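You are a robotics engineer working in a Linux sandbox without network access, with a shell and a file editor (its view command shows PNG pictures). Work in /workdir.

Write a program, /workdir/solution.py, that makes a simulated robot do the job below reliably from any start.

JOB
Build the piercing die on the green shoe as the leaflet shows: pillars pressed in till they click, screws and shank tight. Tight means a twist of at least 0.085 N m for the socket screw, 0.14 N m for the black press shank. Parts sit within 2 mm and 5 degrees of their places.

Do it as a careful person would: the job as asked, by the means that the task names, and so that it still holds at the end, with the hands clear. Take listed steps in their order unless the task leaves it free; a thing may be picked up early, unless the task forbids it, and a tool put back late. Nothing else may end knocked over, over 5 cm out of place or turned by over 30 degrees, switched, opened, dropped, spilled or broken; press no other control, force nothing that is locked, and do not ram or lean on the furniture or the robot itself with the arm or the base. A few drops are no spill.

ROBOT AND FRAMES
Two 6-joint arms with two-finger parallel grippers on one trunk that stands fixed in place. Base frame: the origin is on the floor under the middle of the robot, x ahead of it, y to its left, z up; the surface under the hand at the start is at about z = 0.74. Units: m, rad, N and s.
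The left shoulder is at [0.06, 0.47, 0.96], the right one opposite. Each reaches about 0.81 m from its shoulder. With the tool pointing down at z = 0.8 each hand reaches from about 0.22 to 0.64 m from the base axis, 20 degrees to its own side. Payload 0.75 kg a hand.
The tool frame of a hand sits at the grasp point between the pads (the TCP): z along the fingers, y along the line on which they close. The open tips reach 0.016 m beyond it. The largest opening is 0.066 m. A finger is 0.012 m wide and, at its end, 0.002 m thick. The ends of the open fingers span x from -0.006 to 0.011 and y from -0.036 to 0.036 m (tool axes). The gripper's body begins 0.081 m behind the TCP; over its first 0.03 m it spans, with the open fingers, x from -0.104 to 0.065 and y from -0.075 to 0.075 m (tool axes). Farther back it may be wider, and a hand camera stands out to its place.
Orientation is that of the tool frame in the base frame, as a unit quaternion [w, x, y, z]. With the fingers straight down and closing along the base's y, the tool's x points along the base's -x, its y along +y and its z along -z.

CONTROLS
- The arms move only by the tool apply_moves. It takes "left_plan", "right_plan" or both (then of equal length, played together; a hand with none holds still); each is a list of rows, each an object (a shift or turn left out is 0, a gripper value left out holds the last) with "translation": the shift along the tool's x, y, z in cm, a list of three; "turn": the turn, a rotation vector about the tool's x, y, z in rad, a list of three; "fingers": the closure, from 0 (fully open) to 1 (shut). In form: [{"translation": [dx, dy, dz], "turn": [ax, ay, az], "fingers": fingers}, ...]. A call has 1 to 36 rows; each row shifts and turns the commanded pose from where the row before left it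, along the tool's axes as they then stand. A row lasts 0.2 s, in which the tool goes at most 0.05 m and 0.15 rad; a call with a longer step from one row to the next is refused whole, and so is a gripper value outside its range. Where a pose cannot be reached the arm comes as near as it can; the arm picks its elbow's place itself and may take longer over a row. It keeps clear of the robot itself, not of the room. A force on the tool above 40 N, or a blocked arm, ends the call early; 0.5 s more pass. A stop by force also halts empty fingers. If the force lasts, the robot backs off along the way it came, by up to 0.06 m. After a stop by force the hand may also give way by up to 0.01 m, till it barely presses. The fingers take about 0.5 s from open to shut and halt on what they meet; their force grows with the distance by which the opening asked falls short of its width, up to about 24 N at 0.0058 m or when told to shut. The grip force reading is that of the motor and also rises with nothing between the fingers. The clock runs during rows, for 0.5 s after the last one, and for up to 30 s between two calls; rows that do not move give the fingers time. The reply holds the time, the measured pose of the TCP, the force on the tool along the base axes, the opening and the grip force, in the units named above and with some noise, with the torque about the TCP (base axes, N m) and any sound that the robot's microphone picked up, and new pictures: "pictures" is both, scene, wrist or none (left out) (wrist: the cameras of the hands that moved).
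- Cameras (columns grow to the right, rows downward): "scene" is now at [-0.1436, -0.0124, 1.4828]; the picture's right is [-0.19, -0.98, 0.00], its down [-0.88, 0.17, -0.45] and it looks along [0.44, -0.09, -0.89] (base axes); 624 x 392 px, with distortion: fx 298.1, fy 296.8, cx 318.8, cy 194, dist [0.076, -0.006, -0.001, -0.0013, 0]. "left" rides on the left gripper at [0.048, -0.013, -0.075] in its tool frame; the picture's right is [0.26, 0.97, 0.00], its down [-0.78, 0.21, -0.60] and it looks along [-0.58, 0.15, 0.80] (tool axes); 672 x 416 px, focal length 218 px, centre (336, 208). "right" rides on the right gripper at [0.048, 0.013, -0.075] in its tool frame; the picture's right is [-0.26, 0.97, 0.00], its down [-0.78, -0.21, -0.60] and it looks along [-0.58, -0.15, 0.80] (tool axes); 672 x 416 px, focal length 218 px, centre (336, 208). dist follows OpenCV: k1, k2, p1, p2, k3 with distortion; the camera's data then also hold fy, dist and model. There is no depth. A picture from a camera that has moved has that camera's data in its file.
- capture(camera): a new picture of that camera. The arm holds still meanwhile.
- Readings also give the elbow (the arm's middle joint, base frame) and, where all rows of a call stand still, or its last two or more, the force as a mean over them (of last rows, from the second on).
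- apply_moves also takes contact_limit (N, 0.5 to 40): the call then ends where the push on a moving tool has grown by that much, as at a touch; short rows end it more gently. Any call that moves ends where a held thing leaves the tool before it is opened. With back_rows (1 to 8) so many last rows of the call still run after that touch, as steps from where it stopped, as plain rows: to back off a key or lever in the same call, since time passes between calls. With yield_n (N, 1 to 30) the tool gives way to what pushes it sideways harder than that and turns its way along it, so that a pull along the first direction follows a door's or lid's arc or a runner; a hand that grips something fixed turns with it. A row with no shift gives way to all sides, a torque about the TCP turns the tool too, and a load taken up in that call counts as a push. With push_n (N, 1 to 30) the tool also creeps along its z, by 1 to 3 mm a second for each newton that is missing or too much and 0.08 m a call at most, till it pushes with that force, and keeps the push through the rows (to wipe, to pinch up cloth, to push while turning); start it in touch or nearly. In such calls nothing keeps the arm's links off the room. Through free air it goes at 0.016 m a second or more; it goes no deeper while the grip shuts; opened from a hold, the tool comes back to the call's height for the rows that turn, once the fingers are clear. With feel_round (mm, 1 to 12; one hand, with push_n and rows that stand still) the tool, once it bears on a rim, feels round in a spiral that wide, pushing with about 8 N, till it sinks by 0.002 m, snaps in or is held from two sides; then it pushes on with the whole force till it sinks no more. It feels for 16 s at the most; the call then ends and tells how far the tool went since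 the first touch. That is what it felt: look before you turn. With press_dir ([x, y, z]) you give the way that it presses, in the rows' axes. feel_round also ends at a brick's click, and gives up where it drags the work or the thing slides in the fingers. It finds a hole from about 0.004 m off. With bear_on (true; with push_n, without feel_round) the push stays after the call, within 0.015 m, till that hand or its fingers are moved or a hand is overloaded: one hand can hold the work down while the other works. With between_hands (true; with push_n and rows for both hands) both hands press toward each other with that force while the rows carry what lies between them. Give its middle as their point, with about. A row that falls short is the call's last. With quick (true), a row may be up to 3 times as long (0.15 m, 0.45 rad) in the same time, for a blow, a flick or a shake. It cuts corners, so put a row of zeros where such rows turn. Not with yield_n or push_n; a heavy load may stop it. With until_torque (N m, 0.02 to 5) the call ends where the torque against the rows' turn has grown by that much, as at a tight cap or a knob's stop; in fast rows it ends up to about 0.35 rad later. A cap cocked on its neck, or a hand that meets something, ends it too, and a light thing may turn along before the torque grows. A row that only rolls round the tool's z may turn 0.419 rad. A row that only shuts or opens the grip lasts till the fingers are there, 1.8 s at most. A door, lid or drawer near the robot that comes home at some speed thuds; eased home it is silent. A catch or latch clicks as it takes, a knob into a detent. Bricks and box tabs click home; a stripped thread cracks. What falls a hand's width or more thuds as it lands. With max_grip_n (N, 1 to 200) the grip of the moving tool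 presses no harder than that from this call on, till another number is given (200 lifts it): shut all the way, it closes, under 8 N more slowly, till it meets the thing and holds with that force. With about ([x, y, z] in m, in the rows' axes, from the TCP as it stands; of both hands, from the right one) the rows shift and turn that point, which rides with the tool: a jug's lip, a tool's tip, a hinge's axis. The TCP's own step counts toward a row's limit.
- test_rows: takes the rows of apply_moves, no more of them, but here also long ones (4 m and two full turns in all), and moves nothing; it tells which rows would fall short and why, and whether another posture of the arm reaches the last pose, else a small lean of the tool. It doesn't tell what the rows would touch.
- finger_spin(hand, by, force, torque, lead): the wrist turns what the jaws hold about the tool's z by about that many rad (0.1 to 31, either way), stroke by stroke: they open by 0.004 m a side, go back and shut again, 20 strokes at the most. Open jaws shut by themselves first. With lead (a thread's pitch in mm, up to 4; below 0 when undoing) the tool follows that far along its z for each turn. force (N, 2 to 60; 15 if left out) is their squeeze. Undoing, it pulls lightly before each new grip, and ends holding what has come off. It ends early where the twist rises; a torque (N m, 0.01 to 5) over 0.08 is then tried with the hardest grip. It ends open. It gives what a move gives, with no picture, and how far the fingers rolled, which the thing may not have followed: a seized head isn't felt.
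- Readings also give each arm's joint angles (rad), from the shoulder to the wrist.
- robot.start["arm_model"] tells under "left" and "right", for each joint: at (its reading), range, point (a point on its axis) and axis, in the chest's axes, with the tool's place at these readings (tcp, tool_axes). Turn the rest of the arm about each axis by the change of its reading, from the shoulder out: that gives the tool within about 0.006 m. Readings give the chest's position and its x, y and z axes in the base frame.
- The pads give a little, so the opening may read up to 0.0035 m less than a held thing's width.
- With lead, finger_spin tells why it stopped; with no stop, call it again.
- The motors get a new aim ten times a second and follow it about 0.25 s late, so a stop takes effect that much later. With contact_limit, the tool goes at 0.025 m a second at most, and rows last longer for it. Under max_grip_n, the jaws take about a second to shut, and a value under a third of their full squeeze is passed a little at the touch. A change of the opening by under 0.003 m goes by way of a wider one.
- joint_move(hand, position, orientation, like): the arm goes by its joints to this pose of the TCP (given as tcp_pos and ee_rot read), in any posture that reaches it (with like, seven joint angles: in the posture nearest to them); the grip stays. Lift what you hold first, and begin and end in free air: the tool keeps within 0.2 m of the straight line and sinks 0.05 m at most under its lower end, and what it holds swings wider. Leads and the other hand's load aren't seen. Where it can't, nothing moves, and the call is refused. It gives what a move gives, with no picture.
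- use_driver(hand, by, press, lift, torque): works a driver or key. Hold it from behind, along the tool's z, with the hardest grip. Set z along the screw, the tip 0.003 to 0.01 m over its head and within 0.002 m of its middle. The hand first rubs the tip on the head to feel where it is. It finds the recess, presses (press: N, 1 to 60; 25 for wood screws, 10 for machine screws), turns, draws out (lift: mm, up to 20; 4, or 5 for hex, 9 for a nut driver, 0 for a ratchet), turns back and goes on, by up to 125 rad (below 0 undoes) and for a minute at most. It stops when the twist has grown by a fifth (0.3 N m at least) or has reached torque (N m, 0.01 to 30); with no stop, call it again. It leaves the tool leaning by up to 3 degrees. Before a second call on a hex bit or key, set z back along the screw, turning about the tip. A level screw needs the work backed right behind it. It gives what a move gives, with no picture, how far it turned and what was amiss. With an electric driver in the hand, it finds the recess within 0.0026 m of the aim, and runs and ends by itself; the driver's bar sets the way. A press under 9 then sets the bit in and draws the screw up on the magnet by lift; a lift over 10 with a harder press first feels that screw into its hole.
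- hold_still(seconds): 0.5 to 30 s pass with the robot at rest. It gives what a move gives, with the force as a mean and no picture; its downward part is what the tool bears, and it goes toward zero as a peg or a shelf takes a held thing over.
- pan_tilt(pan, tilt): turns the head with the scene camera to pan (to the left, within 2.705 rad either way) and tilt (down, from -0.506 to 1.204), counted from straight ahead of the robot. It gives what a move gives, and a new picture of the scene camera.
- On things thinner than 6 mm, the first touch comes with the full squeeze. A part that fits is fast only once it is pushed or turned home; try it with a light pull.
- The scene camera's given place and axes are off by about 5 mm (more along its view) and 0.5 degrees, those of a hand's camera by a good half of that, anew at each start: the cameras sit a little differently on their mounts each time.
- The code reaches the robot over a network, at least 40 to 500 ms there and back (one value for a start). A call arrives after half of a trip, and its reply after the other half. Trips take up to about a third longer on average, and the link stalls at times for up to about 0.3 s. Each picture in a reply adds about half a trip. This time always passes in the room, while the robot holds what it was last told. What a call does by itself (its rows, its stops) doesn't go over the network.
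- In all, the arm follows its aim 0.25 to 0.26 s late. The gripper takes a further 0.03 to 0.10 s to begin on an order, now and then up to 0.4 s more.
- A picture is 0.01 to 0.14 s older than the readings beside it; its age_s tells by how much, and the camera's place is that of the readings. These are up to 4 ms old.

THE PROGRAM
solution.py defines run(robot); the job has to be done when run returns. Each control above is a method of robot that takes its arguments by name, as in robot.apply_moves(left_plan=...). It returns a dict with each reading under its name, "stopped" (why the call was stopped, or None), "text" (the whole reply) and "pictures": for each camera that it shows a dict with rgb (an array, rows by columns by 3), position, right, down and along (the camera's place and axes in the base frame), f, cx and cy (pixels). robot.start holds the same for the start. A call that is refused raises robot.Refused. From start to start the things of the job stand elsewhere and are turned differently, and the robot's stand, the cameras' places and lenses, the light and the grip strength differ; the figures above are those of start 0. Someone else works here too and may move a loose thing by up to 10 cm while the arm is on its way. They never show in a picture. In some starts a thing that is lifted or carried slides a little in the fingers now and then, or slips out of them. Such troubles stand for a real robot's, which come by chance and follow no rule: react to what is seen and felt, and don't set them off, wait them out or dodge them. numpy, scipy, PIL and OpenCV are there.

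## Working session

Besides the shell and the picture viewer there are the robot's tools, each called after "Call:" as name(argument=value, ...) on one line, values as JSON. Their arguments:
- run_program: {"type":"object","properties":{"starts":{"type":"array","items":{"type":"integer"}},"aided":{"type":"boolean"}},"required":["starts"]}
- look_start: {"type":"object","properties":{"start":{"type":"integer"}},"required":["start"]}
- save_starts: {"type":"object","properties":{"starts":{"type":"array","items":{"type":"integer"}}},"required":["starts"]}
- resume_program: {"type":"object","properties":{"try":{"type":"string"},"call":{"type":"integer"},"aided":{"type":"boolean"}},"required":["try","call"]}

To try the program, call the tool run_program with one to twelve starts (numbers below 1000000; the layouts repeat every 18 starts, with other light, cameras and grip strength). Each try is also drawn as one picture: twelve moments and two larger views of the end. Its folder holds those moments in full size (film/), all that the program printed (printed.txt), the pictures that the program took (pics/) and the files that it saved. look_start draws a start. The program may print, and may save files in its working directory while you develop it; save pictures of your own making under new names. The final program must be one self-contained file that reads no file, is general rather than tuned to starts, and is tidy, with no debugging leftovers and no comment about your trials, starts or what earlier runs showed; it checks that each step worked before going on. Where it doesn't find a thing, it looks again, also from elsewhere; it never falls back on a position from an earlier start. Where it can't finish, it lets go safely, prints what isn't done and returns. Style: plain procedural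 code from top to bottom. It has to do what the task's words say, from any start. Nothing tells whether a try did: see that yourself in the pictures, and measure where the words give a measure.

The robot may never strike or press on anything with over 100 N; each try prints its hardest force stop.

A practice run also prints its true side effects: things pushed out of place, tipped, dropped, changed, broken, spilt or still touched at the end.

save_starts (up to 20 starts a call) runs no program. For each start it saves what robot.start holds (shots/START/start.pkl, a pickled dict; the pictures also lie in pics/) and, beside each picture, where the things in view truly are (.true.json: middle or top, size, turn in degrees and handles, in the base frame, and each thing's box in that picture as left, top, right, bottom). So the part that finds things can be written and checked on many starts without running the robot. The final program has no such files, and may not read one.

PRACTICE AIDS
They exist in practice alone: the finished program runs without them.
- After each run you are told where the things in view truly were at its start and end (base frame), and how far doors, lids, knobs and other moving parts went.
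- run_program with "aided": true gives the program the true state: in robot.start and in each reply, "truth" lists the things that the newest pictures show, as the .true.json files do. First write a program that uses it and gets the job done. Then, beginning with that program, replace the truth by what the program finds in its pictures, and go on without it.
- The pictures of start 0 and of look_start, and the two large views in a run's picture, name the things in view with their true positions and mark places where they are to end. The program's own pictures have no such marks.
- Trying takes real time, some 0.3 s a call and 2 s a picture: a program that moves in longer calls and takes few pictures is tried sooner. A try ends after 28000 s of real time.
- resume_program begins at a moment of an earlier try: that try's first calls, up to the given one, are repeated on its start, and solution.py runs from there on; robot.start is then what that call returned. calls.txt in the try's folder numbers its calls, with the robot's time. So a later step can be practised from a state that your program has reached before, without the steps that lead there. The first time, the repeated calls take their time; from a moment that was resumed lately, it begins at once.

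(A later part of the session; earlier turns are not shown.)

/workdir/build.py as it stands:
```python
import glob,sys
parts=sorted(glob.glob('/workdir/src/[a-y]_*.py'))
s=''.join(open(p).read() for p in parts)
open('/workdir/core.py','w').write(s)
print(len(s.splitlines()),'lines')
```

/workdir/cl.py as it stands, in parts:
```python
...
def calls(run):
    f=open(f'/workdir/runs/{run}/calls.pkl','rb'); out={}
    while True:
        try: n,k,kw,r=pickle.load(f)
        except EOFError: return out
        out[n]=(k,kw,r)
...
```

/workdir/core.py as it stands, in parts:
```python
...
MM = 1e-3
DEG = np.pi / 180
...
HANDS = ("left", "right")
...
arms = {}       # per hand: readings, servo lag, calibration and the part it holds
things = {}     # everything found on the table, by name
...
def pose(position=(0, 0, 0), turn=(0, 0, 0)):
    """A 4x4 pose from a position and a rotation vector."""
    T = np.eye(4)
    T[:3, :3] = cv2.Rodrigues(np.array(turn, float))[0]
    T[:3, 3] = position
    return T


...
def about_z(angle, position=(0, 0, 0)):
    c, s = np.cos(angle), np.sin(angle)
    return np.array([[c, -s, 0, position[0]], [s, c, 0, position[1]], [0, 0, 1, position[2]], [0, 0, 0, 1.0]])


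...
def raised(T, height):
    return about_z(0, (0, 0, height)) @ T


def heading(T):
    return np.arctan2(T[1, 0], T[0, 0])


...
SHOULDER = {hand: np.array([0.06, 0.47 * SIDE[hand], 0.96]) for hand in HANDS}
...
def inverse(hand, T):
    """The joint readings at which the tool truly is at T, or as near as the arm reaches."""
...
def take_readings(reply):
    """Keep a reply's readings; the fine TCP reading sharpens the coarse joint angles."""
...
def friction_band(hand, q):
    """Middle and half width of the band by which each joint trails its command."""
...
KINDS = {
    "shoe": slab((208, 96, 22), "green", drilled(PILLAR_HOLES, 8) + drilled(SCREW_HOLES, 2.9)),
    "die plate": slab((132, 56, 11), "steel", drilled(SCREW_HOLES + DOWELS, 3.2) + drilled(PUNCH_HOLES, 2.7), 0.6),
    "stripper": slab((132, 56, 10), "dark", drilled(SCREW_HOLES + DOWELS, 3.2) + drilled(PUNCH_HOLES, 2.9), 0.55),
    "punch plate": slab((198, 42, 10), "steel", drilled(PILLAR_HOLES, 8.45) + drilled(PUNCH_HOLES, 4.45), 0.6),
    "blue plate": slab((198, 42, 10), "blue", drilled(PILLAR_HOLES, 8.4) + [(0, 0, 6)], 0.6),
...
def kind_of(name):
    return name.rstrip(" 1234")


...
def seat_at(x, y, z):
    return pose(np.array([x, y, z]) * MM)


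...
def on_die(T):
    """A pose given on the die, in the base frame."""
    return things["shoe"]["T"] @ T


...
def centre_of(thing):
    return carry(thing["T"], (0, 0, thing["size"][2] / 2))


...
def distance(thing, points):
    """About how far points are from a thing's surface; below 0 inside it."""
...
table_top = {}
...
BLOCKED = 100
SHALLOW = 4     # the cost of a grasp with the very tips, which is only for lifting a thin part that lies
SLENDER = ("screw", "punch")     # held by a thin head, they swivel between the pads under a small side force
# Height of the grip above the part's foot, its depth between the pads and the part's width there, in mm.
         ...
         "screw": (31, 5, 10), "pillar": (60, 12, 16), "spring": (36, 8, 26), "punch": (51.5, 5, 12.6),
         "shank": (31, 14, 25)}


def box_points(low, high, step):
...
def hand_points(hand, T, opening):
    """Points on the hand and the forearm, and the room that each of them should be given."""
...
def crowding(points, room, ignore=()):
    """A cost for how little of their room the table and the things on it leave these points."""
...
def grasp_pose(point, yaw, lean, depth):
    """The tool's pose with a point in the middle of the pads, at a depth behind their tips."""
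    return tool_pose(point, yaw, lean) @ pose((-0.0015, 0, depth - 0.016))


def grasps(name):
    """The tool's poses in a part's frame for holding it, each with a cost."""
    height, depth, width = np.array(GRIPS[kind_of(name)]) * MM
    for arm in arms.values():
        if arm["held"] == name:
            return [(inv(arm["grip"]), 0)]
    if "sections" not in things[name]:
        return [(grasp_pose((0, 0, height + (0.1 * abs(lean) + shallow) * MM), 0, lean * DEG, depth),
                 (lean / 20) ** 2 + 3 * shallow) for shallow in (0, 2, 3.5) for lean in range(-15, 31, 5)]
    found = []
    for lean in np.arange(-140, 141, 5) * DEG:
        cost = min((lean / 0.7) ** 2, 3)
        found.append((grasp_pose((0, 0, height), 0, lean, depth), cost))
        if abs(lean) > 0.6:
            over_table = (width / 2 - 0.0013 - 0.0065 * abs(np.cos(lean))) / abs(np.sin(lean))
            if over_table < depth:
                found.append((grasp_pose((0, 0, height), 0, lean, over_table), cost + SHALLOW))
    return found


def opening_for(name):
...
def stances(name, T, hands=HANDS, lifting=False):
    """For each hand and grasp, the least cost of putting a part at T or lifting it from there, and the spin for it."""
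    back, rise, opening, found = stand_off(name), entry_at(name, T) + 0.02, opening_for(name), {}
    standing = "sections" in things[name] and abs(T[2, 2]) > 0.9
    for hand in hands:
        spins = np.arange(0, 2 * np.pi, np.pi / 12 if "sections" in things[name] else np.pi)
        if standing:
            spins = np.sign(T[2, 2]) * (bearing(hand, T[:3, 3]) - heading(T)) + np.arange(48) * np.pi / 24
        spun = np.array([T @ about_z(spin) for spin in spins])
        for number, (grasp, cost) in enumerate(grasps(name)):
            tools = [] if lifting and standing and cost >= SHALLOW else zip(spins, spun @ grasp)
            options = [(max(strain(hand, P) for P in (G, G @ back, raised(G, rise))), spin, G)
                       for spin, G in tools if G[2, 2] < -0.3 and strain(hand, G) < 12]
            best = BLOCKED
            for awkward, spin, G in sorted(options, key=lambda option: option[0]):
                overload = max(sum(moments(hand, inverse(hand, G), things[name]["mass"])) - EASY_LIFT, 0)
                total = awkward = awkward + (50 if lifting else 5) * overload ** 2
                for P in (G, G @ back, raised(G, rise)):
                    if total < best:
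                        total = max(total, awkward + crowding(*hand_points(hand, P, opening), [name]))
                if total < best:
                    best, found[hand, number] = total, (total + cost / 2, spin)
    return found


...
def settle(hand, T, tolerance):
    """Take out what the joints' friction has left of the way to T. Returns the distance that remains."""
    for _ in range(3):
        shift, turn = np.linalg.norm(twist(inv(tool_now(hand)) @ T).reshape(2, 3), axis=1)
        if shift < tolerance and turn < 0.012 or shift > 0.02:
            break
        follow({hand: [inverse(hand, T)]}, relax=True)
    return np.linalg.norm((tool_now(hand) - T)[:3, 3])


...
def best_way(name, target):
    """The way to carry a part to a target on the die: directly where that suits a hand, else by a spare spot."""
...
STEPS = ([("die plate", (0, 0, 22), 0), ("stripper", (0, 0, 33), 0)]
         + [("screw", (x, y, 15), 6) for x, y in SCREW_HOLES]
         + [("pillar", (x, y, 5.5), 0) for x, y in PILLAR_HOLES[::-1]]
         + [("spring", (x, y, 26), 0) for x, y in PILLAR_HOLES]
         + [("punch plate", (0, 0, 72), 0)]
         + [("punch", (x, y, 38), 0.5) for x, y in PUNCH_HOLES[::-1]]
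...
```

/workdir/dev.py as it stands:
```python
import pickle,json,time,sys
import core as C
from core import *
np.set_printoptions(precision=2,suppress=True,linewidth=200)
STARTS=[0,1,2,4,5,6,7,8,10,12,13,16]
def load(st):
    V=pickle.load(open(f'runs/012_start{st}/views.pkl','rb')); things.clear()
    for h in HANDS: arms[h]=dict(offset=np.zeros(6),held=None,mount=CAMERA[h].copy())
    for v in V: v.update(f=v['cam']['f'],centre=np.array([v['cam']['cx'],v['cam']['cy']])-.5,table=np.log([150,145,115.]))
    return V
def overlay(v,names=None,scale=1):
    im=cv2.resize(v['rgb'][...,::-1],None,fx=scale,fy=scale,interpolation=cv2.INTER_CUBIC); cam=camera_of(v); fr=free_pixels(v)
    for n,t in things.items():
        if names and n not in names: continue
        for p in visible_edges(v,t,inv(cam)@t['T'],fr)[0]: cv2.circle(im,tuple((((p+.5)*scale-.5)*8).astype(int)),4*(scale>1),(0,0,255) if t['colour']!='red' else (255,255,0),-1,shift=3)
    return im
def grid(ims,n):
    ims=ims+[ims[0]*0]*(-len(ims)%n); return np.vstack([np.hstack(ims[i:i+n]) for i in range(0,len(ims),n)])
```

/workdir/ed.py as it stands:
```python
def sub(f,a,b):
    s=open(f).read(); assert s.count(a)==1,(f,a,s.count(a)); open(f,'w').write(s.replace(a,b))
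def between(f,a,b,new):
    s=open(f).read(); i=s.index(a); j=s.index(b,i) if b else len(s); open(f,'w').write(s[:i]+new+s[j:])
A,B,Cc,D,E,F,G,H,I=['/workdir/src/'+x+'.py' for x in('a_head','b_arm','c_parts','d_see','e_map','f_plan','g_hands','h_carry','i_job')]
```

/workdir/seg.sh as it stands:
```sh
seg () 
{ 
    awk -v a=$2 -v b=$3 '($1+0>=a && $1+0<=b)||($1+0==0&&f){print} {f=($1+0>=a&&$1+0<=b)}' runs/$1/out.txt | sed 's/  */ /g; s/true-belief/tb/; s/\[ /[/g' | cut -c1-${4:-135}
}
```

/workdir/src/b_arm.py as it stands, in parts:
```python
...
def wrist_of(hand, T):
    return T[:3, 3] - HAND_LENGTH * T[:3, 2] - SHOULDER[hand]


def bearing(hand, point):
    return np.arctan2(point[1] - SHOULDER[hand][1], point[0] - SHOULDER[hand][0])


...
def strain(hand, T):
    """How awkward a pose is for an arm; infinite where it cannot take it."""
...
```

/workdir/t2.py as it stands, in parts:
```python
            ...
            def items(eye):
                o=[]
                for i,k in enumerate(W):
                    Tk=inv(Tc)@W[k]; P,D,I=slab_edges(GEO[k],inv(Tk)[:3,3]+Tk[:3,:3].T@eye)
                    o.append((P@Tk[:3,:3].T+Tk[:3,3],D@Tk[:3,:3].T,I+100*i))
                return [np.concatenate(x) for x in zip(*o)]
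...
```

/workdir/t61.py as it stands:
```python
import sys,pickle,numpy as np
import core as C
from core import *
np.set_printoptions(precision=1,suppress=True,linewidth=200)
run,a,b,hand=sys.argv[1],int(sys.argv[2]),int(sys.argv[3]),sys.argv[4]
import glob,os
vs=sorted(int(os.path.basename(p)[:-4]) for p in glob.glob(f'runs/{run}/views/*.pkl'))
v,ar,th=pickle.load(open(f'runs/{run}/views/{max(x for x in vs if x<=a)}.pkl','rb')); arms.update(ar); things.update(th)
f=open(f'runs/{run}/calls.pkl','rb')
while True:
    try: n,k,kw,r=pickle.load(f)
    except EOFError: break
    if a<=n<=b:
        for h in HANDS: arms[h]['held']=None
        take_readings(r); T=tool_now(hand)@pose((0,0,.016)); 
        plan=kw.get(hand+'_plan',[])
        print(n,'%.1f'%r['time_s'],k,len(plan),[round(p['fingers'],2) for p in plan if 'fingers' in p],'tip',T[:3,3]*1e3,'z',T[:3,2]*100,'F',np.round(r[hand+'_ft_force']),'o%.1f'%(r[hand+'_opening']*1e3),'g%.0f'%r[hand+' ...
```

```bash
cd /workdir && . seg.sh; grep -E "STATE step 14" runs/050_start185/out.txt; cat > t85.py <<'EOF'
from dev import *
import re,sys
for run in sys.argv[1:]:
    m=re.search(r'(\d+) +\d+ +== STATE step 14',open(f'runs/{run}/out.txt').read())
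    a,t,tt,n,more=pickle.load(open(f'runs/{run}/state_{m.group(1)}.pkl','rb'))
    for k in t: t[k].update(KINDS[kind_of(k)])
    arms.update(a); things.clear(); things.update(t); table_top.update(tt)
    name='shank'
    here=stances(name,things[name]['T'],lifting=True); goal=stances(name,on_die(raised(seat_at(*STEPS[14][1]),.005))); G=grasps(name)
    for k in here:
        g=G[k[1]][0]; print(k,'lean %.0f'%(np.arctan2(g[0,2],-g[2,2])/DEG),'%.1f'%G[k[1]][1],'%.1f'%here[k][0],goal.get(k,[None])[0],'far %.3f'%np.linalg.norm(wrist_of(k[0],things[name]['T']@about_z(here[k][1])@g)))
    print(things[name]['T'], [(k,np.round(distance(t,centre_of(things[name])),3)) for k,t in things.items() if 'seat' not in t])
EOF
python t85.py 050_start185; seg 050_start185 800 822 150; seg 050_start185 596 604 150; seg 050_start188 694 702 150;  seg 050_start190 618 628 150; seg 050_start202 635 645 150
```

```text
 774 1750  == STATE step 14 shank
[[ 1.   -0.   -0.    0.7 ]
 [-0.    1.   -0.   -0.33]
 [ 0.    0.    1.    0.74]
 [ 0.    0.    0.    1.  ]] [('base', np.float64(0.527)), ('leaflet', np.float64(0.05)), ('short rest', np.float64(0.416)), ('long rest', np.float64(0.179)), ('rack', np.float64(0.438)), ('block', np.float64(0.069)), ('post', np.float64(0.071)), ('key', np.float64(0.102)), ('handle', np.float64(0.075)), ('shank', np.float64(-0.012))]
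 804 1868 = likeliest shank [np.float64(0.81), np.float64(0.67), np.float64(0.62), np.float64(0.58)]
 804 1868 found shank [698. -332. 766.] tilt 5 tb [2.7 7.9 -0.5] z[0.74, 0.789] tilt 0 yaw -41.0
 804 1868 pick_up shank right c11.1 lean 40
 807 1886 fit shank s0.59 n133 [1.5 -0.3 -0.6 0.1 -0.1 0.1] tb [1.3 8.2 0.1] z[0.74, 0.789] tilt 0 yaw -41.0
 814 1896 draw_out right [701.5 -333.2 740.3]
 815 1898 = move [275.2 362.8 20.2] tilt 4.8 F[23. 10. -10.] tz0.13 o23.8
 816 1899 held shank 0.58 0.57 0.56 [0.7 0.9 1.2 0.3 0.8 -0.2] tb [1.8 8. -1.2] z[0.76, 0.81] tilt 1 yaw -41.0
 816 1899 set_down right [0. 0. 97.5] True
 819 1906 held shank 0.54 0.69 0.69 [-1.7 0.3 -1.5 0.5 5.5 0.1] tb [-2.7 4.7 -0.4] z[0.858, 0.909] tilt 4 yaw -16.0
 819 1906 fit die s0.74 n480 [0.4 -0.5 0. ] tb [-2.7 4.2 11. ] z
 819 1906 feed right [353.7 -41.2 837.5] 4.0
 821 1909 = trim [-0.5 0.1 104.7] tilt 0.4 F[-0. -1. 0.] tz0.20 o23.8
 822 1910 = dip 6.2 [1.2 0.1 101.7] tilt 0.8 F[-2. -3. 5.] tz-0.03 o23.8
 597 1251 fit die s0.73 n762 [0. -0.5 -0. ] tb [-2. 3.9 11. ] z
 597 1251 fit punch 3 s0.81 n43 [0.1 0. 0.3 -0.1 0.1 0. ] tb [-1.9 3.4 -0.7] z[0.778, 0.832] tilt 0 yaw -96.0
 597 1251 = off_seat 0.8
 597 1251 == STATE step 12 punch
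 597 1251 bring punch 4 [-49.5 0. 38. ] 0.5 None
 597 1251 pick_up punch 4 left c8.3 lean 30
 600 1260 fit punch 4 s0.80 n48 [-1.4 0.7 -0. 0. -0. -0. ] tb [-5.1 7.8 0.1] z[0.75, 0.804] tilt 0 yaw -62.0
 600 1260 = settle 2.8
 604 1267 = settle 5.8
 604 1267 = holds NO 28.5
punch 4 did not come between the fingers
 696 1347 fit punch 1 s0.85 n44 [-1.8 -1.1 0. 0. -0. 0. ] tb [-2.3 2.5 0.1] z[0.75, 0.804] tilt 0 yaw -105.0
 702 1356 = settle 4.1
 702 1356 = holds NO 28.6
punch 1 did not come between the fingers
 620 1255 fit die s0.82 n762 [0.2 0.2 0. ] tb [0.4 2.3 11. ] z
 620 1255 fit punch 3 s0.80 n46 [0.1 0.1 -0.4 -0.1 -0.1 0. ] tb [-0.4 2.6 -0. ] z[0.778, 0.832] tilt 0 yaw -126.0
 620 1255 = off_seat 0.1
 620 1255 == STATE step 12 punch
 620 1255 bring punch 4 [-49.5 0. 38. ] 0.5 None
 620 1255 pick_up punch 4 left c1.6 lean 15
 623 1265 fit punch 4 s0.81 n42 [0.6 -0.6 0.1 -0. 0. 0. ] tb [-1.5 3.4 0. ] z[0.75, 0.804] tilt 0 yaw -95.0
 623 1265 = settle 2.4
 627 1272 = settle 4.8
 627 1272 = holds NO 28.8
punch 4 did not come between the fingers
 636 1272 fit die s0.83 n822 [0.2 -0.3 -0.1] tb [-4.7 -2.5 11. ] z
 636 1272 fit punch 2 s0.94 n30 [-0. 0. -1.4 0.2 -0.2 0. ] tb [-5. -3.1 1. ] z[0.778, 0.832] tilt 0 yaw -126.0
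 636 1272 = off_seat -0.9
 636 1272 == STATE step 11 punch
 636 1272 bring punch 3 [-16.5 0. 38. ] 0.5 None
 636 1272 pick_up punch 3 left c4.5 lean 25
 639 1283 fit punch 3 s0.84 n48 [-0.5 1.9 0.1 -0. -0. 0. ] tb [-2.5 -6.2 0. ] z[0.75, 0.804] tilt 0 yaw -89.0
 639 1283 = settle 2.1
 643 1290 = settle 6.8
 643 1290 = holds NO 28.4
punch 3 did not come between the fingers
```

```bash
cd /workdir && . seg.sh; grep -B12 -A6 "turned too far" runs/050_start18[58]/out.txt | sed 's/runs.050_//; s/.out.txt//; s/true-belief/tb/; s/  */ /g' | cut -c1-170; seg 050_start187 296 320 150
```

```text
start185- 338 752 fit die s0.78 n220 [-0.5 0.5 0.2] tb [-1.8 3.8 11. ] z
start185- 338 752 feed left [ 348.8 -123.7 745.5] 16.5
start185- 341 756 = trim [84.3 0.7 23.7] tilt 0.5 F[ 2. -4. 3.] tz-0.03 o15.0
start185- 342 757 = dip 4.7 [85.2 0.6 23.3] tilt 0.7 F[-8. 16. 3.] tz-0.03 o15.0
start185- 343 762 = stir 2.0 2.5 [84.5 0.1 22.3] tilt 0.3 F[-7. 14. 4.] tz0.02 o15.1
start185- 344 763 = dip 4.0 [84.6 0.1 22.2] tilt 0.4 F[ 2. -3. 7.] tz0.03 o15.0
start185- 345 768 = stir 3.0 2.5 [83.1 0.2 21.5] tilt 0.2 F[ 4. -7. 7.] tz-0.03 o15.1
start185- 346 770 = dip 4.0 [83.2 0.4 21.5] tilt 0.1 F[0. 0. 7.] tz-0.05 o15.0
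start185- 346 770 = feed 16.0
start185- 346 770 draw_out left [ 348.8 -123.7 745.5]
start185- 347 771 = move [83.7 0.4 38.4] tilt 0.3 F[ 1. -1. -9.] tz-0.03 o15.0
start185- 350 775 held pillar 2 0.49 0.71 0.70 [ 3.7 -8.4 2.2 -0.4 -9.7 -0. ] tb [-0.8 3.8 -1.1] z[0.782, 0.896] tilt 10 yaw 176.0
start185:pillar 2 has turned too far in the fingers
start185- 350 775 set_down left [590.9 293.8 763.5] False
start185- 353 784 held pillar 2 0.71 0.71 0.71 [-0.3 -0.3 0. 0.2 -0. 0. ] tb [-7.1 6.9 0.4] z[0.8, 0.911] tilt 0 yaw -57.0
start185- 353 784 feed left [590.9 293.8 763.5] 16.5
start185- 356 788 = trim [-345.4 222.3 40.4] tilt 0.1 F[-2. 1. 1.] tz0.10 o15.0
start185- 357 789 = dip 3.4 [-345.3 223.3 39.5] tilt 0.3 F[-8. 3. 6.] tz0.07 o15.0
start185- 358 793 = stir 2.0 2.5 [-346.6 219.6 32.8] tilt 0.8 F[ 1. -1. 2.] tz0.12 o15.0
--
start188- 398 775 = dip 4.0 [82.5 -0.5 18.7] tilt 0.4 F[ 4. -8. 10.] tz-0.03 o15.4
start188- 399 782 = stir 4.0 2.5 [82.2 2.1 15. ] tilt 0.3 F[-3. 4. 1.] tz0.00 o15.4
start188- 400 784 = move [85.7 2.6 6.1] tilt 0.7 F[ 2. -4. 5.] tz-0.03 o15.5
start188- 400 784 = feed 0.6
start188- 400 784 press_home left
start188- 401 785 = dip 8.0 [85.8 2.8 1.2] tilt 0.8 F[ 2. -4. 6.] tz-0.07 o15.4
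start188- 402 786 = dip 12.0 [85.4 1.9 -1. ] tilt 0.7 F[-4. 6. 10.] tz0.01 o15.4
start188- 402 786 = press_home False
start188- 402 786 draw_out left [351.9 -8.6 745.5]
start188- 403 788 = move [85.6 1.7 22.5] tilt 0.8 F[ 1. 0. -10.] tz-0.01 o15.4
start188- 404 789 = move [85.4 1.6 37.6] tilt 0.7 F[ -0. -1. -10.] tz-0.02 o15.4
start188- 407 794 held pillar 2 0.23 0.27 0.30 0.30 0.48 0.29 0.65 0.29 0.35 [ 18.5 -31.8 20. -0.5 -49.8 -0.4] tb [ 0.1 -0. 1.4] z[0.79, 0.887] tilt 50 yaw -173.0
start188:pillar 2 has turned too far in the fingers
start188- 407 794 set_down left [649.7 445.8 763.5] False
start188- 410 801 held pillar 2 0.67 0.68 0.68 [-0.4 -0.1 -0.6 -0.2 -0.2 0. ] tb [-1.9 2.6 -3.1] z[0.796, 0.906] tilt 0 yaw 122.0
start188- 410 801 feed left [649.7 445.8 763.5] 16.5
start188- 413 804 = trim [-372.2 300.4 44.1] tilt 0.5 F[11. -3. 8.] tz0.24 o15.4
start188- 414 806 = dip 7.1 [-372.4 301. 44.2] tilt 0.7 F[-4. -0. 8.] tz0.02 o15.4
start188- 415 810 = stir 2.0 2.5 [-372.6 302.9 43.9] tilt 0.8 F[21. -5. 7.] tz0.15 o15.4
 296 719 roll 0.73 [56.7 -19.6 44.6] tilt 1.3 F[-4. -9. 7.] tz0.09 o8.9
 297 720 roll 0.95 [57.1 -18.7 44.9] tilt 1.1 F[-2. -6. 4.] tz0.05 o8.9
 298 721 roll 1.16 [57.6 -18.5 44.8] tilt 0.9 F[0. -0. 6.] tz0.12 o8.7
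 299 723 roll 1.37 [58.6 -17.8 44.5] tilt 0.9 F[9. 13. 9.] tz0.11 o8.2
 300 724 roll 1.57 [59.2 -17.5 44.8] tilt 1.2 F[1. -3. 5.] tz0.19 o8.2
 301 725 roll 1.77 [59.8 -18.8 44.9] tilt 1.4 F[-3. -8. 5.] tz0.19 o8.7
 301 725 = tighten True
 306 731 = centre_on [57.9 -19.9 44.8] tilt 2.7 F[8. 9. 11.] tz-0.04 o22.2
 307 734 # apply_moves stopped in row 12 (right hand): the force on the tool passed its limit at 40 N (the readings are from after th []
 307 734 roll -0.50 [69.4 -11.5 42.8] tilt 2.2 F[1. 0. -0.] tz0.08 o22.4 
 311 738 = centre_on [64. -15.6 43.5] tilt 8.7 F[3. -5. 0.] tz0.03 o23.0
 311 738 tighten right screw 2 [0.3 -0. 0.8] 210.0
 312 739 roll -0.44 [60.8 -18. 44.9] tilt 9.1 F[-1. -1. 0.] tz-0.04 o0.0
 312 739 = holds NO 0.0
 312 739 = tighten False
 312 739 = holds NO 0.0
 318 754 fit die s0.85 n396 [0.5 4.7 -0.1] tb [-4.9 -1.6 11. ] z
 320 758 = dip 1.1 [56. -21.8 46.5] tilt 0.3 F[-7. -14. 2.] tz-0.01 o22.1
```

```bash
cd /workdir && python t61.py 050_start185 600 606 left q; echo; python t61.py 050_start185 641 648 left q; echo; python t61.py 050_start188 696 704 left q; echo; python t61.py 050_start190 623 629 left q; echo; python t61.py 050_start202 639 645 left q
```

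```text
600 1259.9 apply_moves 1 [] tip [646.3 165.6 835.5] z [ 44.7 -23.2 -86.4] F [10. -6.  1.] o28.5 g0 q [0.46, 0.85, 1.02, 0.03, 0.78, -0.01] 
601 1263.1 apply_moves 13 [] tip [661.8 155.6 799.7] z [ 44.4 -23.4 -86.5] F [-14.   7.   0.] o28.5 g0 q [0.46, 0.99, 0.88, 0.03, 0.79, -0.01] 
602 1264.3 apply_moves 3 [] tip [662.3 156.9 796.8] z [ 44.1 -22.8 -86.8] F [-12.   7.  -1.] o28.5 g0 q [0.46, 1.0, 0.87, 0.02, 0.8, -0.01] 
603 1265.4 apply_moves 3 [] tip [662.  155.9 795.8] z [ 44.4 -23.2 -86.6] F [ 6. -4. -1.] o28.5 g0 q [0.46, 1.0, 0.88, 0.03, 0.79, -0.01] 
604 1266.6 apply_moves 3 [] tip [660.8 156.9 792.4] z [ 44.4 -23.1 -86.6] F [16. -8. -2.] o28.5 g0 q [0.46, 0.99, 0.9, 0.02, 0.77, -0.01] 
605 1267.7 apply_moves 3 [] tip [660.2 157.4 790.1] z [ 44.4 -23.  -86.6] F [ 1.  1. -2.] o28.5 g0 q [0.46, 0.99, 0.9, 0.02, 0.77, -0.01] 
606 1270.7 apply_moves 12 [0.57] tip [640.5 167.7 822.2] z [ 44.1 -22.9 -86.8] F [ 20. -10.  -5.] o28.5 g0 q [0.46, 0.85, 1.07, 0.02, 0.74, -0.01] 

641 1405.3 apply_moves 1 [] tip [645.9 168.6 836. ] z [ 45.5 -23.6 -85.9] F [-8.  3. -1.] o28.7 g0 q [0.45, 0.84, 1.05, 0.03, 0.76, -0.02] 
642 1406.6 apply_moves 3 [] tip [645.2 166.9 836.4] z [ 45.6 -23.6 -85.8] F [-5.  3. -1.] o28.7 g0 q [0.45, 0.84, 1.05, 0.02, 0.75, -0.01] 
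643 1409.8 apply_moves 13 [] tip [663.9 157.1 797.2] z [ 45.3 -23.2 -86.1] F [ 3. -1. -0.] o28.7 g0 q [0.46, 0.99, 0.89, 0.02, 0.77, -0.01] 
644 1410.9 apply_moves 3 [] tip [661.8 157.2 794.5] z [ 44.7 -23.3 -86.4] F [ 1. -1. -2.] o28.7 g0 q [0.46, 0.99, 0.89, 0.03, 0.77, -0.01] 
645 1412.1 apply_moves 3 [] tip [662.5 158.2 794.8] z [ 44.7 -23.3 -86.4] F [-4.  1. -3.] o28.7 g0 q [0.45, 0.99, 0.89, 0.03, 0.77, -0.01] 
646 1413.2 apply_moves 3 [] tip [662.9 159.1 794.4] z [ 45.  -23.1 -86.3] F [ 2. -1. -3.] o28.7 g0 q [0.45, 0.99, 0.9, 0.02, 0.77, -0.01] 
647 1414.4 apply_moves 3 [] tip [662.4 160.  794.9] z [ 44.5 -22.8 -86.6] F [-12.   5.  -2.] o28.7 g0 q [0.45, 0.99, 0.89, 0.02, 0.78, -0.01] 
648 1417.4 apply_moves 12 [0.57] tip [643.4 170.5 828.9] z [ 44.6 -22.8 -86.5] F [21. -9. -4.] o28.7 g0 q [0.45, 0.84, 1.06, 0.02, 0.75, -0.01] 

696 1347.4 apply_moves 1 [] tip [633.9 403.7 836.7] z [ 17.7  -2.2 -98.4] F [14. -1.  1.] o28.6 g0 q [0.11, 0.77, 1.09, -0.01, 1.11, -0.0] 
697 1348.7 apply_moves 3 [] tip [630.6 404.  834.1] z [ 17.   -2.1 -98.5] F [17. -1. -1.] o28.6 g0 q [0.11, 0.77, 1.11, -0.01, 1.1, -0.0] 
698 1349.9 apply_moves 3 [] tip [631.2 402.2 839.4] z [ 17.4  -2.1 -98.5] F [12. -1.  0.] o28.6 g0 q [0.12, 0.76, 1.1, -0.01, 1.11, 0.0] 
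699 1352.5 apply_moves 10 [] tip [636.5 401.5 797.9] z [ 17.1  -2.2 -98.5] F [-6.  1. -2.] o28.6 g0 q [0.12, 0.84, 1.1, -0.01, 1.04, -0.0] 
700 1353.7 apply_moves 3 [] tip [636.9 402.  794.5] z [ 17.3  -1.9 -98.5] F [12. -2. -1.] o28.6 g0 q [0.12, 0.85, 1.1, -0.01, 1.03, 0.0] 
701 1354.9 apply_moves 3 [] tip [636.4 401.6 794.2] z [ 17.2  -2.1 -98.5] F [11. -1. -2.] o28.6 g0 q [0.12, 0.85, 1.1, -0.01, 1.03, 0.0] 
702 1356.1 apply_moves 3 [] tip [635.4 401.7 793.4] z [ 16.8  -2.1 -98.6] F [18. -2. -2.] o28.6 g0 q [0.12, 0.85, 1.1, -0.01, 1.03, 0.0] 
703 1357.3 apply_moves 3 [] tip [636.  401.3 793.4] z [ 17.1  -2.3 -98.5] F [14. -2.  0.] o28.6 g0 q [0.12, 0.85, 1.1, -0.01, 1.03, 0.0] 
704 1359.7 apply_moves 9 [0.57] tip [628.3 402.2 835. ] z [ 17.1  -2.3 -98.5] F [21. -3. -4.] o28.6 g0 q [0.12, 0.76, 1.12, -0.01, 1.09, 0.0] 

623 1265.4 apply_moves 1 [] tip [593.8 177.6 840.3] z [ 22.6 -13.  -96.5] F [10. -5.  1.] o28.8 g0 q [0.51, 0.83, 0.99, -0.03, 1.07, 0.05] 
624 1268.3 apply_moves 11 [] tip [603.5 172.1 798.4] z [ 23.  -12.9 -96.5] F [-8.  4. -1.] o28.8 g0 q [0.51, 0.93, 0.94, -0.04, 1.02, 0.05] 
625 1269.5 apply_moves 3 [] tip [603.9 171.8 798.4] z [ 22.7 -12.9 -96.5] F [-15.   7.  -1.] o28.8 g0 q [0.51, 0.93, 0.93, -0.04, 1.02, 0.05] 
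626 1270.7 apply_moves 3 [] tip [605.1 171.5 800.9] z [ 23.  -12.9 -96.5] F [-17.   9.  -0.] o28.8 g0 q [0.51, 0.93, 0.92, -0.04, 1.03, 0.05] 
627 1271.9 apply_moves 3 [] tip [606.2 171.5 800.7] z [ 23.5 -13.1 -96.3] F [10. -5.  2.] o28.8 g0 q [0.51, 0.93, 0.92, -0.04, 1.02, 0.05] 
628 1273.1 apply_moves 3 [] tip [605.3 171.6 799.1] z [ 23.3 -13.  -96.4] F [-11.   6.  -1.] o28.8 g0 q [0.51, 0.93, 0.93, -0.04, 1.02, 0.05] 
629 1275.8 apply_moves 10 [0.57] tip [593.4 178.4 833.1] z [ 22.3 -13.1 -96.6] F [ 19. -11.  -4.] o28.8 g0 q [0.51, 0.83, 1.0, -0.03, 1.06, 0.04] 

639 1282.8 apply_moves 1 [] tip [592.4 109.4 837.9] z [ 35.5 -23.4 -90.5] F [-12.   8.  -2.] o28.4 g0 q [0.62, 0.84, 1.02, -0.03, 0.83, -0.01] 
640 1285.9 apply_moves 12 [] tip [609.3  99.  802.5] z [ 35.  -23.9 -90.6] F [-6.  4.  1.] o28.4 g0 q [0.61, 0.98, 0.87, -0.02, 0.84, -0.03] 
641 1287.1 apply_moves 3 [] tip [608.1 100.8 798.6] z [ 34.8 -23.3 -90.8] F [ 8. -6. -0.] o28.4 g0 q [0.61, 0.98, 0.88, -0.02, 0.84, -0.02] 
642 1288.3 apply_moves 3 [] tip [604.4 102.3 792.2] z [ 33.9 -23.  -91.2] F [-8.  6. -2.] o28.4 g0 q [0.61, 0.98, 0.9, -0.02, 0.83, -0.02] 
643 1289.6 apply_moves 3 [] tip [604.  100.2 791.6] z [ 34.1 -23.6 -91. ] F [ 14. -11.  -2.] o28.4 g0 q [0.61, 0.98, 0.9, -0.02, 0.82, -0.02] 
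644 1290.8 apply_moves 3 [] tip [603.5 101.  789.9] z [ 34.  -23.4 -91.1] F [13. -8. -1.] o28.4 g0 q [0.61, 0.98, 0.91, -0.02, 0.82, -0.02] 
645 1293.6 apply_moves 11 [0.57] tip [587.8 110.6 824.7] z [ 33.4 -23.6 -91.3] F [ 18. -13.  -5.] o28.4 g0 q [0.61, 0.85, 1.04, -0.01, 0.82, -0.03] 
```

```bash
cd /workdir && cat > t86.py <<'EOF'
import sys,pickle,numpy as np
import core as C
from core import *
np.set_printoptions(precision=1,suppress=True,linewidth=200)
run,a,b,hand=sys.argv[1],int(sys.argv[2]),int(sys.argv[3]),sys.argv[4]
for h in HANDS: arms[h]=dict(offset=np.zeros(6),held=None)
f=open(f'runs/{run}/calls.pkl','rb'); cmd=None
while True:
    try: n,k,kw,r=pickle.load(f)
    except EOFError: break
    if n>b: break
    seq=[]
    if k=='joint_move' and kw['hand']==hand:
        w,x,y,z=kw['orientation']; cmd=np.eye(4); cmd[:3,:3]=Rotation.from_quat([x,y,z,w]).as_matrix(); cmd[:3,3]=kw['position']; last=n
    for row in kw.get(hand+'_plan',[]):
        cmd=cmd@pose(np.array(row.get('translation',[0,0,0]))/100,np.array(row.get('turn',[0,0,0.]))); seq.append(inverse(hand,cmd))
    if n>=a:
        q0=arms[hand].get('q'); take_readings(r); q=arms[hand]['q']; m,hf=friction_band(hand,q)
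        print(n,'(reset %d)'%last,'q',q*1e3,'lag-mid',(inverse(hand,cmd)-q-m)*1e3,'half',hf[1:3]*1e3, 'first row lag-mid',((seq[-3]-q-m)*1e3)[1:3] if len(seq)>2 else '')
EOF
python t86.py 050_start202 637 645 left; python t86.py 050_start185 599 606 left; python t86.py 050_start188 695 704 left; python t86.py 050_start190 622 629 left
```

```text
637 (reset 633) q [615.3 809.1 958.  -14.2 921.5 -28. ] lag-mid [-3.4 20.4 -8.9 -0.6  3.3  1.3] half [21.9  7. ] first row lag-mid [-2.3 33. ]
638 (reset 633) q [ 616.   837.5 1020.2  -30.   830.5   -9. ] lag-mid [ -1.6   8.1 -15.7   6.6   6.   -7.5] half [21.9  7. ] first row lag-mid [30.2 -9. ]
639 (reset 633) q [ 616.2  837.6 1018.2  -31.   832.5   -9. ] lag-mid [ -1.8   8.  -13.8   4.3   4.   -2. ] half [21.9  7. ] first row lag-mid 
640 (reset 633) q [612.  978.  867.1 -19.2 844.7 -26. ] lag-mid [  0.1   3.3   8.5  -1.2 -13.3   4.6] half [22.4  7. ] first row lag-mid [25.8  1.1]
641 (reset 633) q [612.  977.6 879.7 -24.2 837.5 -24. ] lag-mid [ 0.1  0.3  8.   3.4 -6.4  3.5] half [22.4  7. ] first row lag-mid [-21.9  14.6]
642 (reset 633) q [612.5 976.9 900.2 -21.1 828.3 -21. ] lag-mid [-0.3  0.6 -6.7  0.5 -2.1  0.6] half [22.4  7. ] first row lag-mid [-21.7   0.1]
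643 (reset 633) q [614.4 977.2 903.3 -16.9 819.3 -21. ] lag-mid [ -2.3   0.1 -11.9  -3.8   6.1   0.6] half [22.4  7. ] first row lag-mid [-22.3 -18.9]
644 (reset 633) q [614.3 977.  909.2 -18.9 815.2 -21. ] lag-mid [-0.2  3.4 -8.1  2.4  4.8  2.1] half [22.4  7. ] first row lag-mid [  0.3 -15.1]
645 (reset 633) q [ 613.9  848.2 1038.1  -12.   820.   -26. ] lag-mid [ -0.1 -23.1   2.1  -4.4   6.9   6.8] half [21.9  7. ] first row lag-mid [ -9.1 -10.1]
599 (reset 594) q [ 455.2  851.5 1023.6   22.8  783.1  -10. ] lag-mid [ 0.9  0.8  1.9  3.  -4.8 -2.1] half [21.9  7. ] first row lag-mid [23.1  8.2]
600 (reset 594) q [ 455.3  851.4 1024.5   25.8  781.1  -10. ] lag-mid [ 0.8  0.9  1.1  0.  -2.9 -2.1] half [21.9  7. ] first row lag-mid 
601 (reset 594) q [457.4 987.8 881.5  28.1 789.5 -10. ] lag-mid [-1.3  6.5 -4.8 -2.3 -2.4 -1.8] half [22.4  7. ] first row lag-mid [ 29.2 -12.2]
602 (reset 594) q [456.5 996.1 872.7  22.9 796.1 -10. ] lag-mid [-0.4  2.4  0.1  2.9 -8.6 -1.7] half [22.5  7. ] first row lag-mid [25.2 -7.6]
603 (reset 594) q [457.2 995.5 879.1  26.1 786.   -9. ] lag-mid [-1.1  2.7 -5.8 -0.1  1.3 -2.7] half [22.5  7. ] first row lag-mid [-20.1   1.8]
604 (reset 594) q [457.2 993.2 895.8  24.  771.6 -10. ] lag-mid [ -1.1   4.8 -22.7   1.8  16.2  -1.6] half [22.4  7. ] first row lag-mid [-18. -29.]
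605 (reset 594) q [457.2 993.8 902.   23.  765.7 -10. ] lag-mid [ -0.3   4.4 -10.8   1.7   4.1  -3.3] half [22.4  7. ] first row lag-mid [  4.1 -17.8]
606 (reset 594) q [ 456.9  849.5 1072.2   24.   742.9  -10. ] lag-mid [  0.1 -21.6  -2.4   0.8   1.3  -3.2] half [21.8  7. ] first row lag-mid [ -7.8 -16.6]
695 (reset 690) q [ 113.1  774.  1084.5   -5.  1112.    -5. ] lag-mid [ 1.1 -3.8  6.4 -2.6 -2.8  2.4] half [21.6  7. ] first row lag-mid [18.  12.9]
696 (reset 690) q [ 113.8  774.  1089.9   -8.8 1105.6   -5. ] lag-mid [ 0.5 -3.8  1.   3.9  3.5  2.4] half [21.6  7. ] first row lag-mid 
697 (reset 690) q [ 113.9  769.4 1106.5   -8.7 1100.8   -3. ] lag-mid [  3.  -10.1   3.5   0.1   2.9   3.2] half [21.5  7. ] first row lag-mid [-31.7  10.5]
698 (reset 690) q [ 117.3  763.8 1098.8   -9.9 1110.7    0. ] lag-mid [-0.1 -6.3 10.8  1.2 -6.8  0.7] half [21.5  7. ] first row lag-mid [-27.9   3.9]
699 (reset 690) q [ 117.2  841.8 1096.    -8.9 1037.6   -2. ] lag-mid [ 0.2  0.3 -1.3  0.1 -4.2  2.8] half [21.8  7. ] first row lag-mid [22.1 -8.4]
700 (reset 690) q [ 117.2  847.4 1097.9  -11.9 1029.3    0. ] lag-mid [ 0.3 -1.2 -4.2  3.1  3.4  0.8] half [21.8  7. ] first row lag-mid [ 20.7 -11.3]
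701 (reset 690) q [ 117.3  846.9 1099.4   -9.9 1029.1    0. ] lag-mid [ 0.1 -0.8 -6.5  1.1  3.8  0.9] half [21.8  7. ] first row lag-mid [ -1.3 -13.5]
702 (reset 690) q [ 117.1  846.5 1102.6   -9.  1029.4    0. ] lag-mid [  0.4  -0.4 -11.    0.1   4.6   0.9] half [21.8  7. ] first row lag-mid [ -0.6 -18. ]
703 (reset 690) q [ 116.9  846.5 1103.1   -7.  1025.9    0. ] lag-mid [-0.5 -0.6 -1.6  0.6  1.9 -0.1] half [21.8  7. ] first row lag-mid [-0.4 -8.6]
704 (reset 690) q [ 117.   759.3 1122.2   -7.  1094.1    0. ] lag-mid [ -1.  -21.    3.6   0.5   3.2  -0. ] half [21.5  7. ] first row lag-mid [-8.3  2.6]
622 (reset 617) q [ 508.7  826.8  986.1  -33.4 1072.8   49. ] lag-mid [ 1.7 -1.1  6.2 -2.6 -8.   5. ] half [21.9  7. ] first row lag-mid [21.  12.8]
623 (reset 617) q [ 508.7  826.8  986.1  -33.4 1072.8   49. ] lag-mid [ 1.7 -1.1  6.2  1.6 -7.9  2.3] half [21.9  7. ] first row lag-mid 
624 (reset 617) q [ 510.1  927.5  937.3  -37.  1018.1   51. ] lag-mid [ 0.9  3.2 -0.5  1.  -0.8  3.5] half [22.2  7. ] first row lag-mid [25.6 -7.9]
625 (reset 617) q [ 509.7  931.7  928.7  -35.1 1024.8   51. ] lag-mid [ 1.4  1.9  5.3 -1.4 -3.3  4. ] half [22.3  7. ] first row lag-mid [24.2 -1.9]
626 (reset 617) q [ 509.8  932.   920.   -37.1 1031.    51. ] lag-mid [ 1.4  1.6 14.4  0.3 -9.6  4.4] half [22.3  7. ] first row lag-mid [-20.7  21.6]
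627 (reset 617) q [ 509.3  931.8  921.8  -38.2 1024.    51. ] lag-mid [ 1.9  1.7 13.9  1.1 -2.9  4.8] half [22.3  7. ] first row lag-mid [-20.6  21. ]
628 (reset 617) q [ 509.8  931.9  926.9  -38.1 1020.9   51. ] lag-mid [-0.6  2.3  0.3  2.9  0.7  0.9] half [22.3  7. ] first row lag-mid [1.6 7.3]
629 (reset 617) q [ 507.3  834.1  996.6  -31.2 1057.7   45. ] lag-mid [  1.5 -23.7  -1.6  -4.   10.9   6.7] half [21.9  7. ] first row lag-mid [-11.1  -7.2]
```

```bash
cd /workdir && cat > e24.py <<'EOF'
from ed import *
sub(G,'''Returns the distance that remains."""
''','''Returns the distance that remains."""
    tolerance = max(tolerance, 2.2 * MM / arms[hand]["q"][2])       # a stretched arm is less steady
''')
sub(F,'''SHALLOW = 4     # the cost of a grasp with the very tips, which is only for lifting a thin part that lies
''','''SHALLOW = 4     # the added cost of a grasp that has less of the part between the pads
''')
sub(F,'''                found.append((grasp_pose((0, 0, height), 0, lean, over_table), cost + SHALLOW))
''','''                found.append((grasp_pose((0, 0, height), 0, lean, over_table), cost + SHALLOW))
        if kind_of(name) == "shank" and abs(lean) < 1:      # higher up, for where it stands far off
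            found.append((grasp_pose((0, 0, height + 0.008), 0, lean, depth - 0.005), cost + SHALLOW))
''')
sub(F,'''    standing = "sections" in things[name] and abs(T[2, 2]) > 0.9
''','''    standing = "sections" in things[name] and abs(T[2, 2]) > 0.9
    dearest = SHALLOW if lifting and standing and kind_of(name) in SLENDER else np.inf
''')
sub(F,'tools = [] if lifting and standing and cost >= SHALLOW else zip(spins, spun @ grasp)','tools = zip(spins, spun @ grasp) if cost < dearest else []')
EOF
python e24.py && python build.py && awk 'length>120' core.py; python t85.py 050_start185 | head -20; cat > t87.py <<'EOF'
"""margins of the ways for all parts in each layout"""
from dev import *
import glob,re,sys
from multiprocessing import Pool
def job(f):
    s=int(re.search(r'start(\d+)',f).group(1)); out=[]
    for n,k in re.findall(r'(\d+) +\d+ +== STATE step (\d+)',open(f).read()):
        k=int(k); kind,seat,early=STEPS[k]
        if k in (9,10,11): continue
        a,t,tt,n,more=pickle.load(open(f[:-7]+f'state_{n}.pkl','rb'))
        for kk in t: t[kk].update(KINDS[kind_of(kk)])
        arms.update(a); things.clear(); things.update(t); table_top.update(tt)
        names=[kk for kk in things if kind_of(kk)==kind and 'seat' not in things[kk]]
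        if len(names)>1: continue
        name=names[0]; r=[]
        for d in (0,.012):
            p=things[name]['T'][:3,3]; o=min([(p-sh)*[1,1,0] for sh in SHOULDER.values()],key=np.linalg.norm)
            things[name]['T']=pose(o/np.linalg.norm(o)*d)@things[name]['T']
            w=best_way(name,raised(seat_at(*seat),early*MM)); r.append('%.0f%s'%(w['cost'],'' if w['seated'] else 'd'))
            if w['cost']<4: break
        if len(r)>1: out.append(name+' '+'/'.join(r))
    return s%18,f[5:17],out
done={}
for f in sorted(glob.glob('runs/0[45]*_start*/out.txt'),reverse=True):
    if 'The die is built' in open(f).read() and 'STATE step 0' in open(f).read(): done.setdefault(int(re.search(r'start(\d+)',f).group(1))%18,f)
with Pool(6) as p:
    for r in p.imap(job,[done[k] for k in sorted(done)]): print(r,flush=True)
EOF
nproc; time OMP_NUM_THREADS=1 timeout 400 python t87.py
```

```text
2148 lines
('right', 42) lean -45 5.3 7.1 2.966788084887461 far 0.578
('right', 44) lean -40 5.0 9.3 2.80275523102454 far 0.584
('right', 45) lean -40 5.0 8.6 2.800947997029736 far 0.584
('right', 72) lean 25 4.4 6.8 2.280781242274708 far 0.576
('right', 82) lean 45 5.3 9.9 3.190261536201424 far 0.580
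('right', 83) lean 45 5.3 6.6 3.183788156142674 far 0.579
('right', 86) lean 50 5.6 8.1 3.386655695361984 far 0.575
[[ 1.   -0.   -0.    0.7 ]
 [-0.    1.   -0.   -0.33]
 [ 0.    0.    1.    0.74]
 [ 0.    0.    0.    1.  ]] [('base', np.float64(0.527)), ('leaflet', np.float64(0.05)), ('short rest', np.float64(0.416)), ('long rest', np.float64(0.179)), ('rack', np.float64(0.438)), ('block', np.float64(0.069)), ('post', np.float64(0.071)), ('key', np.float64(0.102)), ('handle', np.float64(0.075)), ('shank', np.float64(-0.012))]
2
(0, '045_start180', ['punch plate 6/3'])
(1, '049_start181', [])
(2, '049_start182', ['shank 11/8'])
(3, '049_start183', [])
(4, '050_start202', ['die plate 5/6', 'punch 4 9/11'])
(5, '050_start185', ['punch 4 8/11', 'shank 9/4'])
(6, '049_start186', ['die plate 5/4'])
(7, '050_start187', ['punch plate 7/5'])
(8, '050_start188', ['punch plate 7/7', 'blue plate 4/4'])
(9, '050_start189', [])
(10, '050_start190', [])
(11, '050_start191', [])
(12, '050_start192', ['shank 22d/22d'])
(13, '050_start193', [])
(14, '050_start194', [])
(15, '050_start195', [])
(16, '050_start196', ['spring 2 8/inf'])
(17, '049_start179', [])
real	2m48.545s
user	3m54.747s
sys	0m0.590s
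```

```bash
cd /workdir && grep -E "pick_up spring 2" runs/0[345]*_start{16,34,52,70,88,106,124,142,160,178,196}/out.txt 2>/dev/null | cut -c1-100; cat > t88.py <<'EOF'
from dev import *
import re,sys
run='050_start196'
m=re.search(r'(\d+) +\d+ +== STATE step 7',open(f'runs/{run}/out.txt').read())
a,t,tt,n,more=pickle.load(open(f'runs/{run}/state_{m.group(1)}.pkl','rb'))
for k in t: t[k].update(KINDS[kind_of(k)])
arms.update(a); things.clear(); things.update(t); table_top.update(tt)
name='spring 2'; T0=things[name]['T']; print(T0[:3,3]*1e3)
o=(T0[:3,3]-SHOULDER['right'])*[1,1,0]; o/=np.linalg.norm(o)
goal=stances(name,on_die(seat_at(*STEPS[7][1]))); G=grasps(name)
for d in (0,4,8,12,16):
    things[name]['T']=T=pose(o*d*MM)@T0
    here=stances(name,T,lifting=True)
    print(d,[(k[0][0],round(np.arctan2(G[k[1]][0][0,2],-G[k[1]][0][2,2])/DEG),round(here[k][0],1),round(goal.get(k,[99])[0],1)) for k in here])
for lean in (55,60,65,70,-55,-60,-65,-70):
    P=T@about_z(bearing('right',T[:3,3])-heading(T)+np.pi*(lean<0))@grasp_pose((0,0,.036),0,lean*DEG,.008)
    print(lean,[('%.3f'%np.linalg.norm(wrist_of('right',Q)),np.round(inverse('right',Q),2).tolist(),round(strain('right',Q),1),round(crowding(*hand_points('right',Q,.042),[name]),1)) for Q in (P,)])
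EOF
python t88.py
```

```text
runs/034_start70/out.txt: 446 1115   pick_up spring 2 right c7.8 lean 50
runs/037_start124/out.txt: 491 1112   pick_up spring 2 right c7.7 lean 50
runs/037_start124/out.txt: 528 1260   pick_up spring 2 left c6.6 lean 50
runs/041_start142/out.txt: 508 1248   pick_up spring 2 right c7.7 lean 50
runs/041_start142/out.txt: 566 1473   pick_up spring 2 right c8.2 lean 50
runs/041_start160/out.txt: 433  972   pick_up spring 2 right c16.5 lean 60
runs/044_start160/out.txt: 500 1176   pick_up spring 2 right c15.3 lean 60
runs/045_start178/out.txt: 520 1123   pick_up spring 2 right c7.6 lean 50
runs/049_start178/out.txt: 497 1060   pick_up spring 2 right c7.5 lean 50
runs/050_start196/out.txt: 466 1020   pick_up spring 2 right c7.8 lean 50
[651.47 -19.89 740.08]
0 [('r', 50, np.float64(6.3), np.float64(1.5)), ('r', 60, np.float64(12.5), np.float64(2.9))]
4 []
8 []
12 []
16 []
55 [('0.593', [0.64, 1.27, 0.61, 0.04, 0.29, -0.02], inf, np.float64(0.0))]
60 [('0.585', [0.64, 1.25, 0.71, 0.04, 0.13, -0.01], inf, np.float64(0.2))]
65 [('0.579', [0.64, 1.25, 0.79, -2.25, 0.13, 3.04], inf, np.float64(3.6))]
70 [('0.575', [0.64, 1.26, 0.83, -2.25, 0.16, 3.04], inf, np.float64(111.3))]
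-55 [('0.592', [0.64, 1.27, 0.62, 0.04, 0.27, -3.04], inf, np.float64(1.6))]
-60 [('0.584', [0.64, 1.25, 0.73, 0.04, 0.13, -3.04], inf, np.float64(112.6))]
-65 [('0.579', [0.64, 1.25, 0.8, -2.25, 0.13, -0.04], inf, np.float64(132.0))]
-70 [('0.575', [0.64, 1.26, 0.83, -2.25, 0.16, -0.02], inf, np.float64(132.0))]
```

```bash
cd /workdir; python - <<'EOF'
import pickle,glob
s=pickle.load(open(sorted(glob.glob('shots/*/start.pkl'))[0],'rb'))
m=s['arm_model']['right']
print([ (j['range']) for j in m['joints']] if 'joints' in m else m)
EOF
cat > t89.py <<'EOF'
import pickle,glob,numpy as np
for f in sorted(glob.glob('runs/0[45]*_start*/calls.pkl')):
    s=int(f.split('start')[1].split('/')[0])
    if s%18 not in (16,5): continue
    g=open(f,'rb'); mx=[]
    while True:
        try: n,k,kw,r=pickle.load(g)
        except EOFError: break
        mx.append((max(r['left_joint angles'][1],r['right_joint angles'][1]),n,'reach' in r.get('text','')))
    print(f,max(mx),sum(m[2] for m in mx))
EOF
python t89.py
```

```text
{'at': [0.9533, 0.51697, 0.0, 1.08158, -0.00052, 1.55771, 0.95138], 'range': [[-3.05433, 3.05433], [-1.81514, 1.22173], [0.0, 0.0], [0.03491, 3.10669], [-3.05433, 3.05433], [-1.8326, 2.19911], [-3.05433, 3.05433]], 'point': [[0.06, -0.47, -0.048], [0.06, -0.47, 0.0], [0.06, -0.47, 0.0], [0.1758, -0.3069, 0.2314], [0.2916, -0.1439, 0.2258], [0.3494, -0.0624, 0.223], [0.3486, -0.0637, 0.1183]], 'axis': [[0.0, 0.0, 1.0], [-0.8154, 0.5789, 0.0], [0.0, 0.0, 0.0], [-0.8154, 0.5789, 0.0], [0.5787, 0.815, -0.0278], [-0.8154, 0.5789, -0.0005], [-0.0081, -0.0122, -0.9999]], 'slides': [False, False, False, False, False, False, False], 'tcp': [0.3479, -0.0648, 0.0233], 'tool_axes': [[-1.0, -0.0012, 0.0073], [-0.0013, 0.9999, -0.0122], [-0.0073, -0.0122, -0.9999]]}
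runs/041_start142/calls.pkl (1.225, 518, False) 0
runs/041_start149/calls.pkl (1.143, 55, False) 0
runs/041_start160/calls.pkl (1.223, 440, False) 0
runs/043_start160/calls.pkl (1.14, 106, False) 0
runs/044_start160/calls.pkl (1.215, 508, False) 0
runs/044_start167/calls.pkl (1.154, 53, False) 0
runs/045_start178/calls.pkl (1.216, 528, False) 0
runs/049_start178/calls.pkl (1.213, 506, False) 0
runs/049_start185/calls.pkl (1.159, 560, False) 0
runs/050_start185/calls.pkl (1.169, 810, False) 0
runs/050_start196/calls.pkl (1.222, 479, False) 0
```

```bash
cd /workdir && cat > e25.py <<'EOF'
from ed import *
sub(F,'''        if kind_of(name) == "shank" and abs(lean) < 1:      # higher up, for where it stands far off
            found.append((grasp_pose((0, 0, height + 0.008), 0, lean, depth - 0.005), cost + SHALLOW))
''','''        if kind_of(name) in HIGH_GRIPS and abs(lean) < 1.2:
            top_height, top_depth = np.array(HIGH_GRIPS[kind_of(name)]) * MM
            found.append((grasp_pose((0, 0, top_height), 0, lean, top_depth), cost + SHALLOW))
''')
sub(F,'''         "shank": (31, 14, 25)}
''','''         "shank": (31, 14, 25)}
HIGH_GRIPS = {"spring": (41, 4.5), "shank": (39, 9)}        # for where the part stands far off
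''')
EOF
python e25.py && python build.py && awk 'length>120' core.py; python t88.py | head -6 | sed 's/np.float64//g'
```

```text
2150 lines
[651.47 -19.89 740.08]
0 [('r', -55, (10.2), (3.8)), ('r', -50, (7.9), (3.1)), ('r', 50, (6.3), (1.5)), ('r', 50, (7.1), (3.4)), ('r', 55, (9.8), (3.7)), ('r', 60, (12.5), (2.9)), ('r', 60, (14.2), (3.9))]
4 [('r', -55, (9.7), (3.8)), ('r', -50, (8.7), (3.1)), ('r', 50, (7.9), (3.4)), ('r', 60, (13.9), (3.9))]
8 []
12 []
16 []
```

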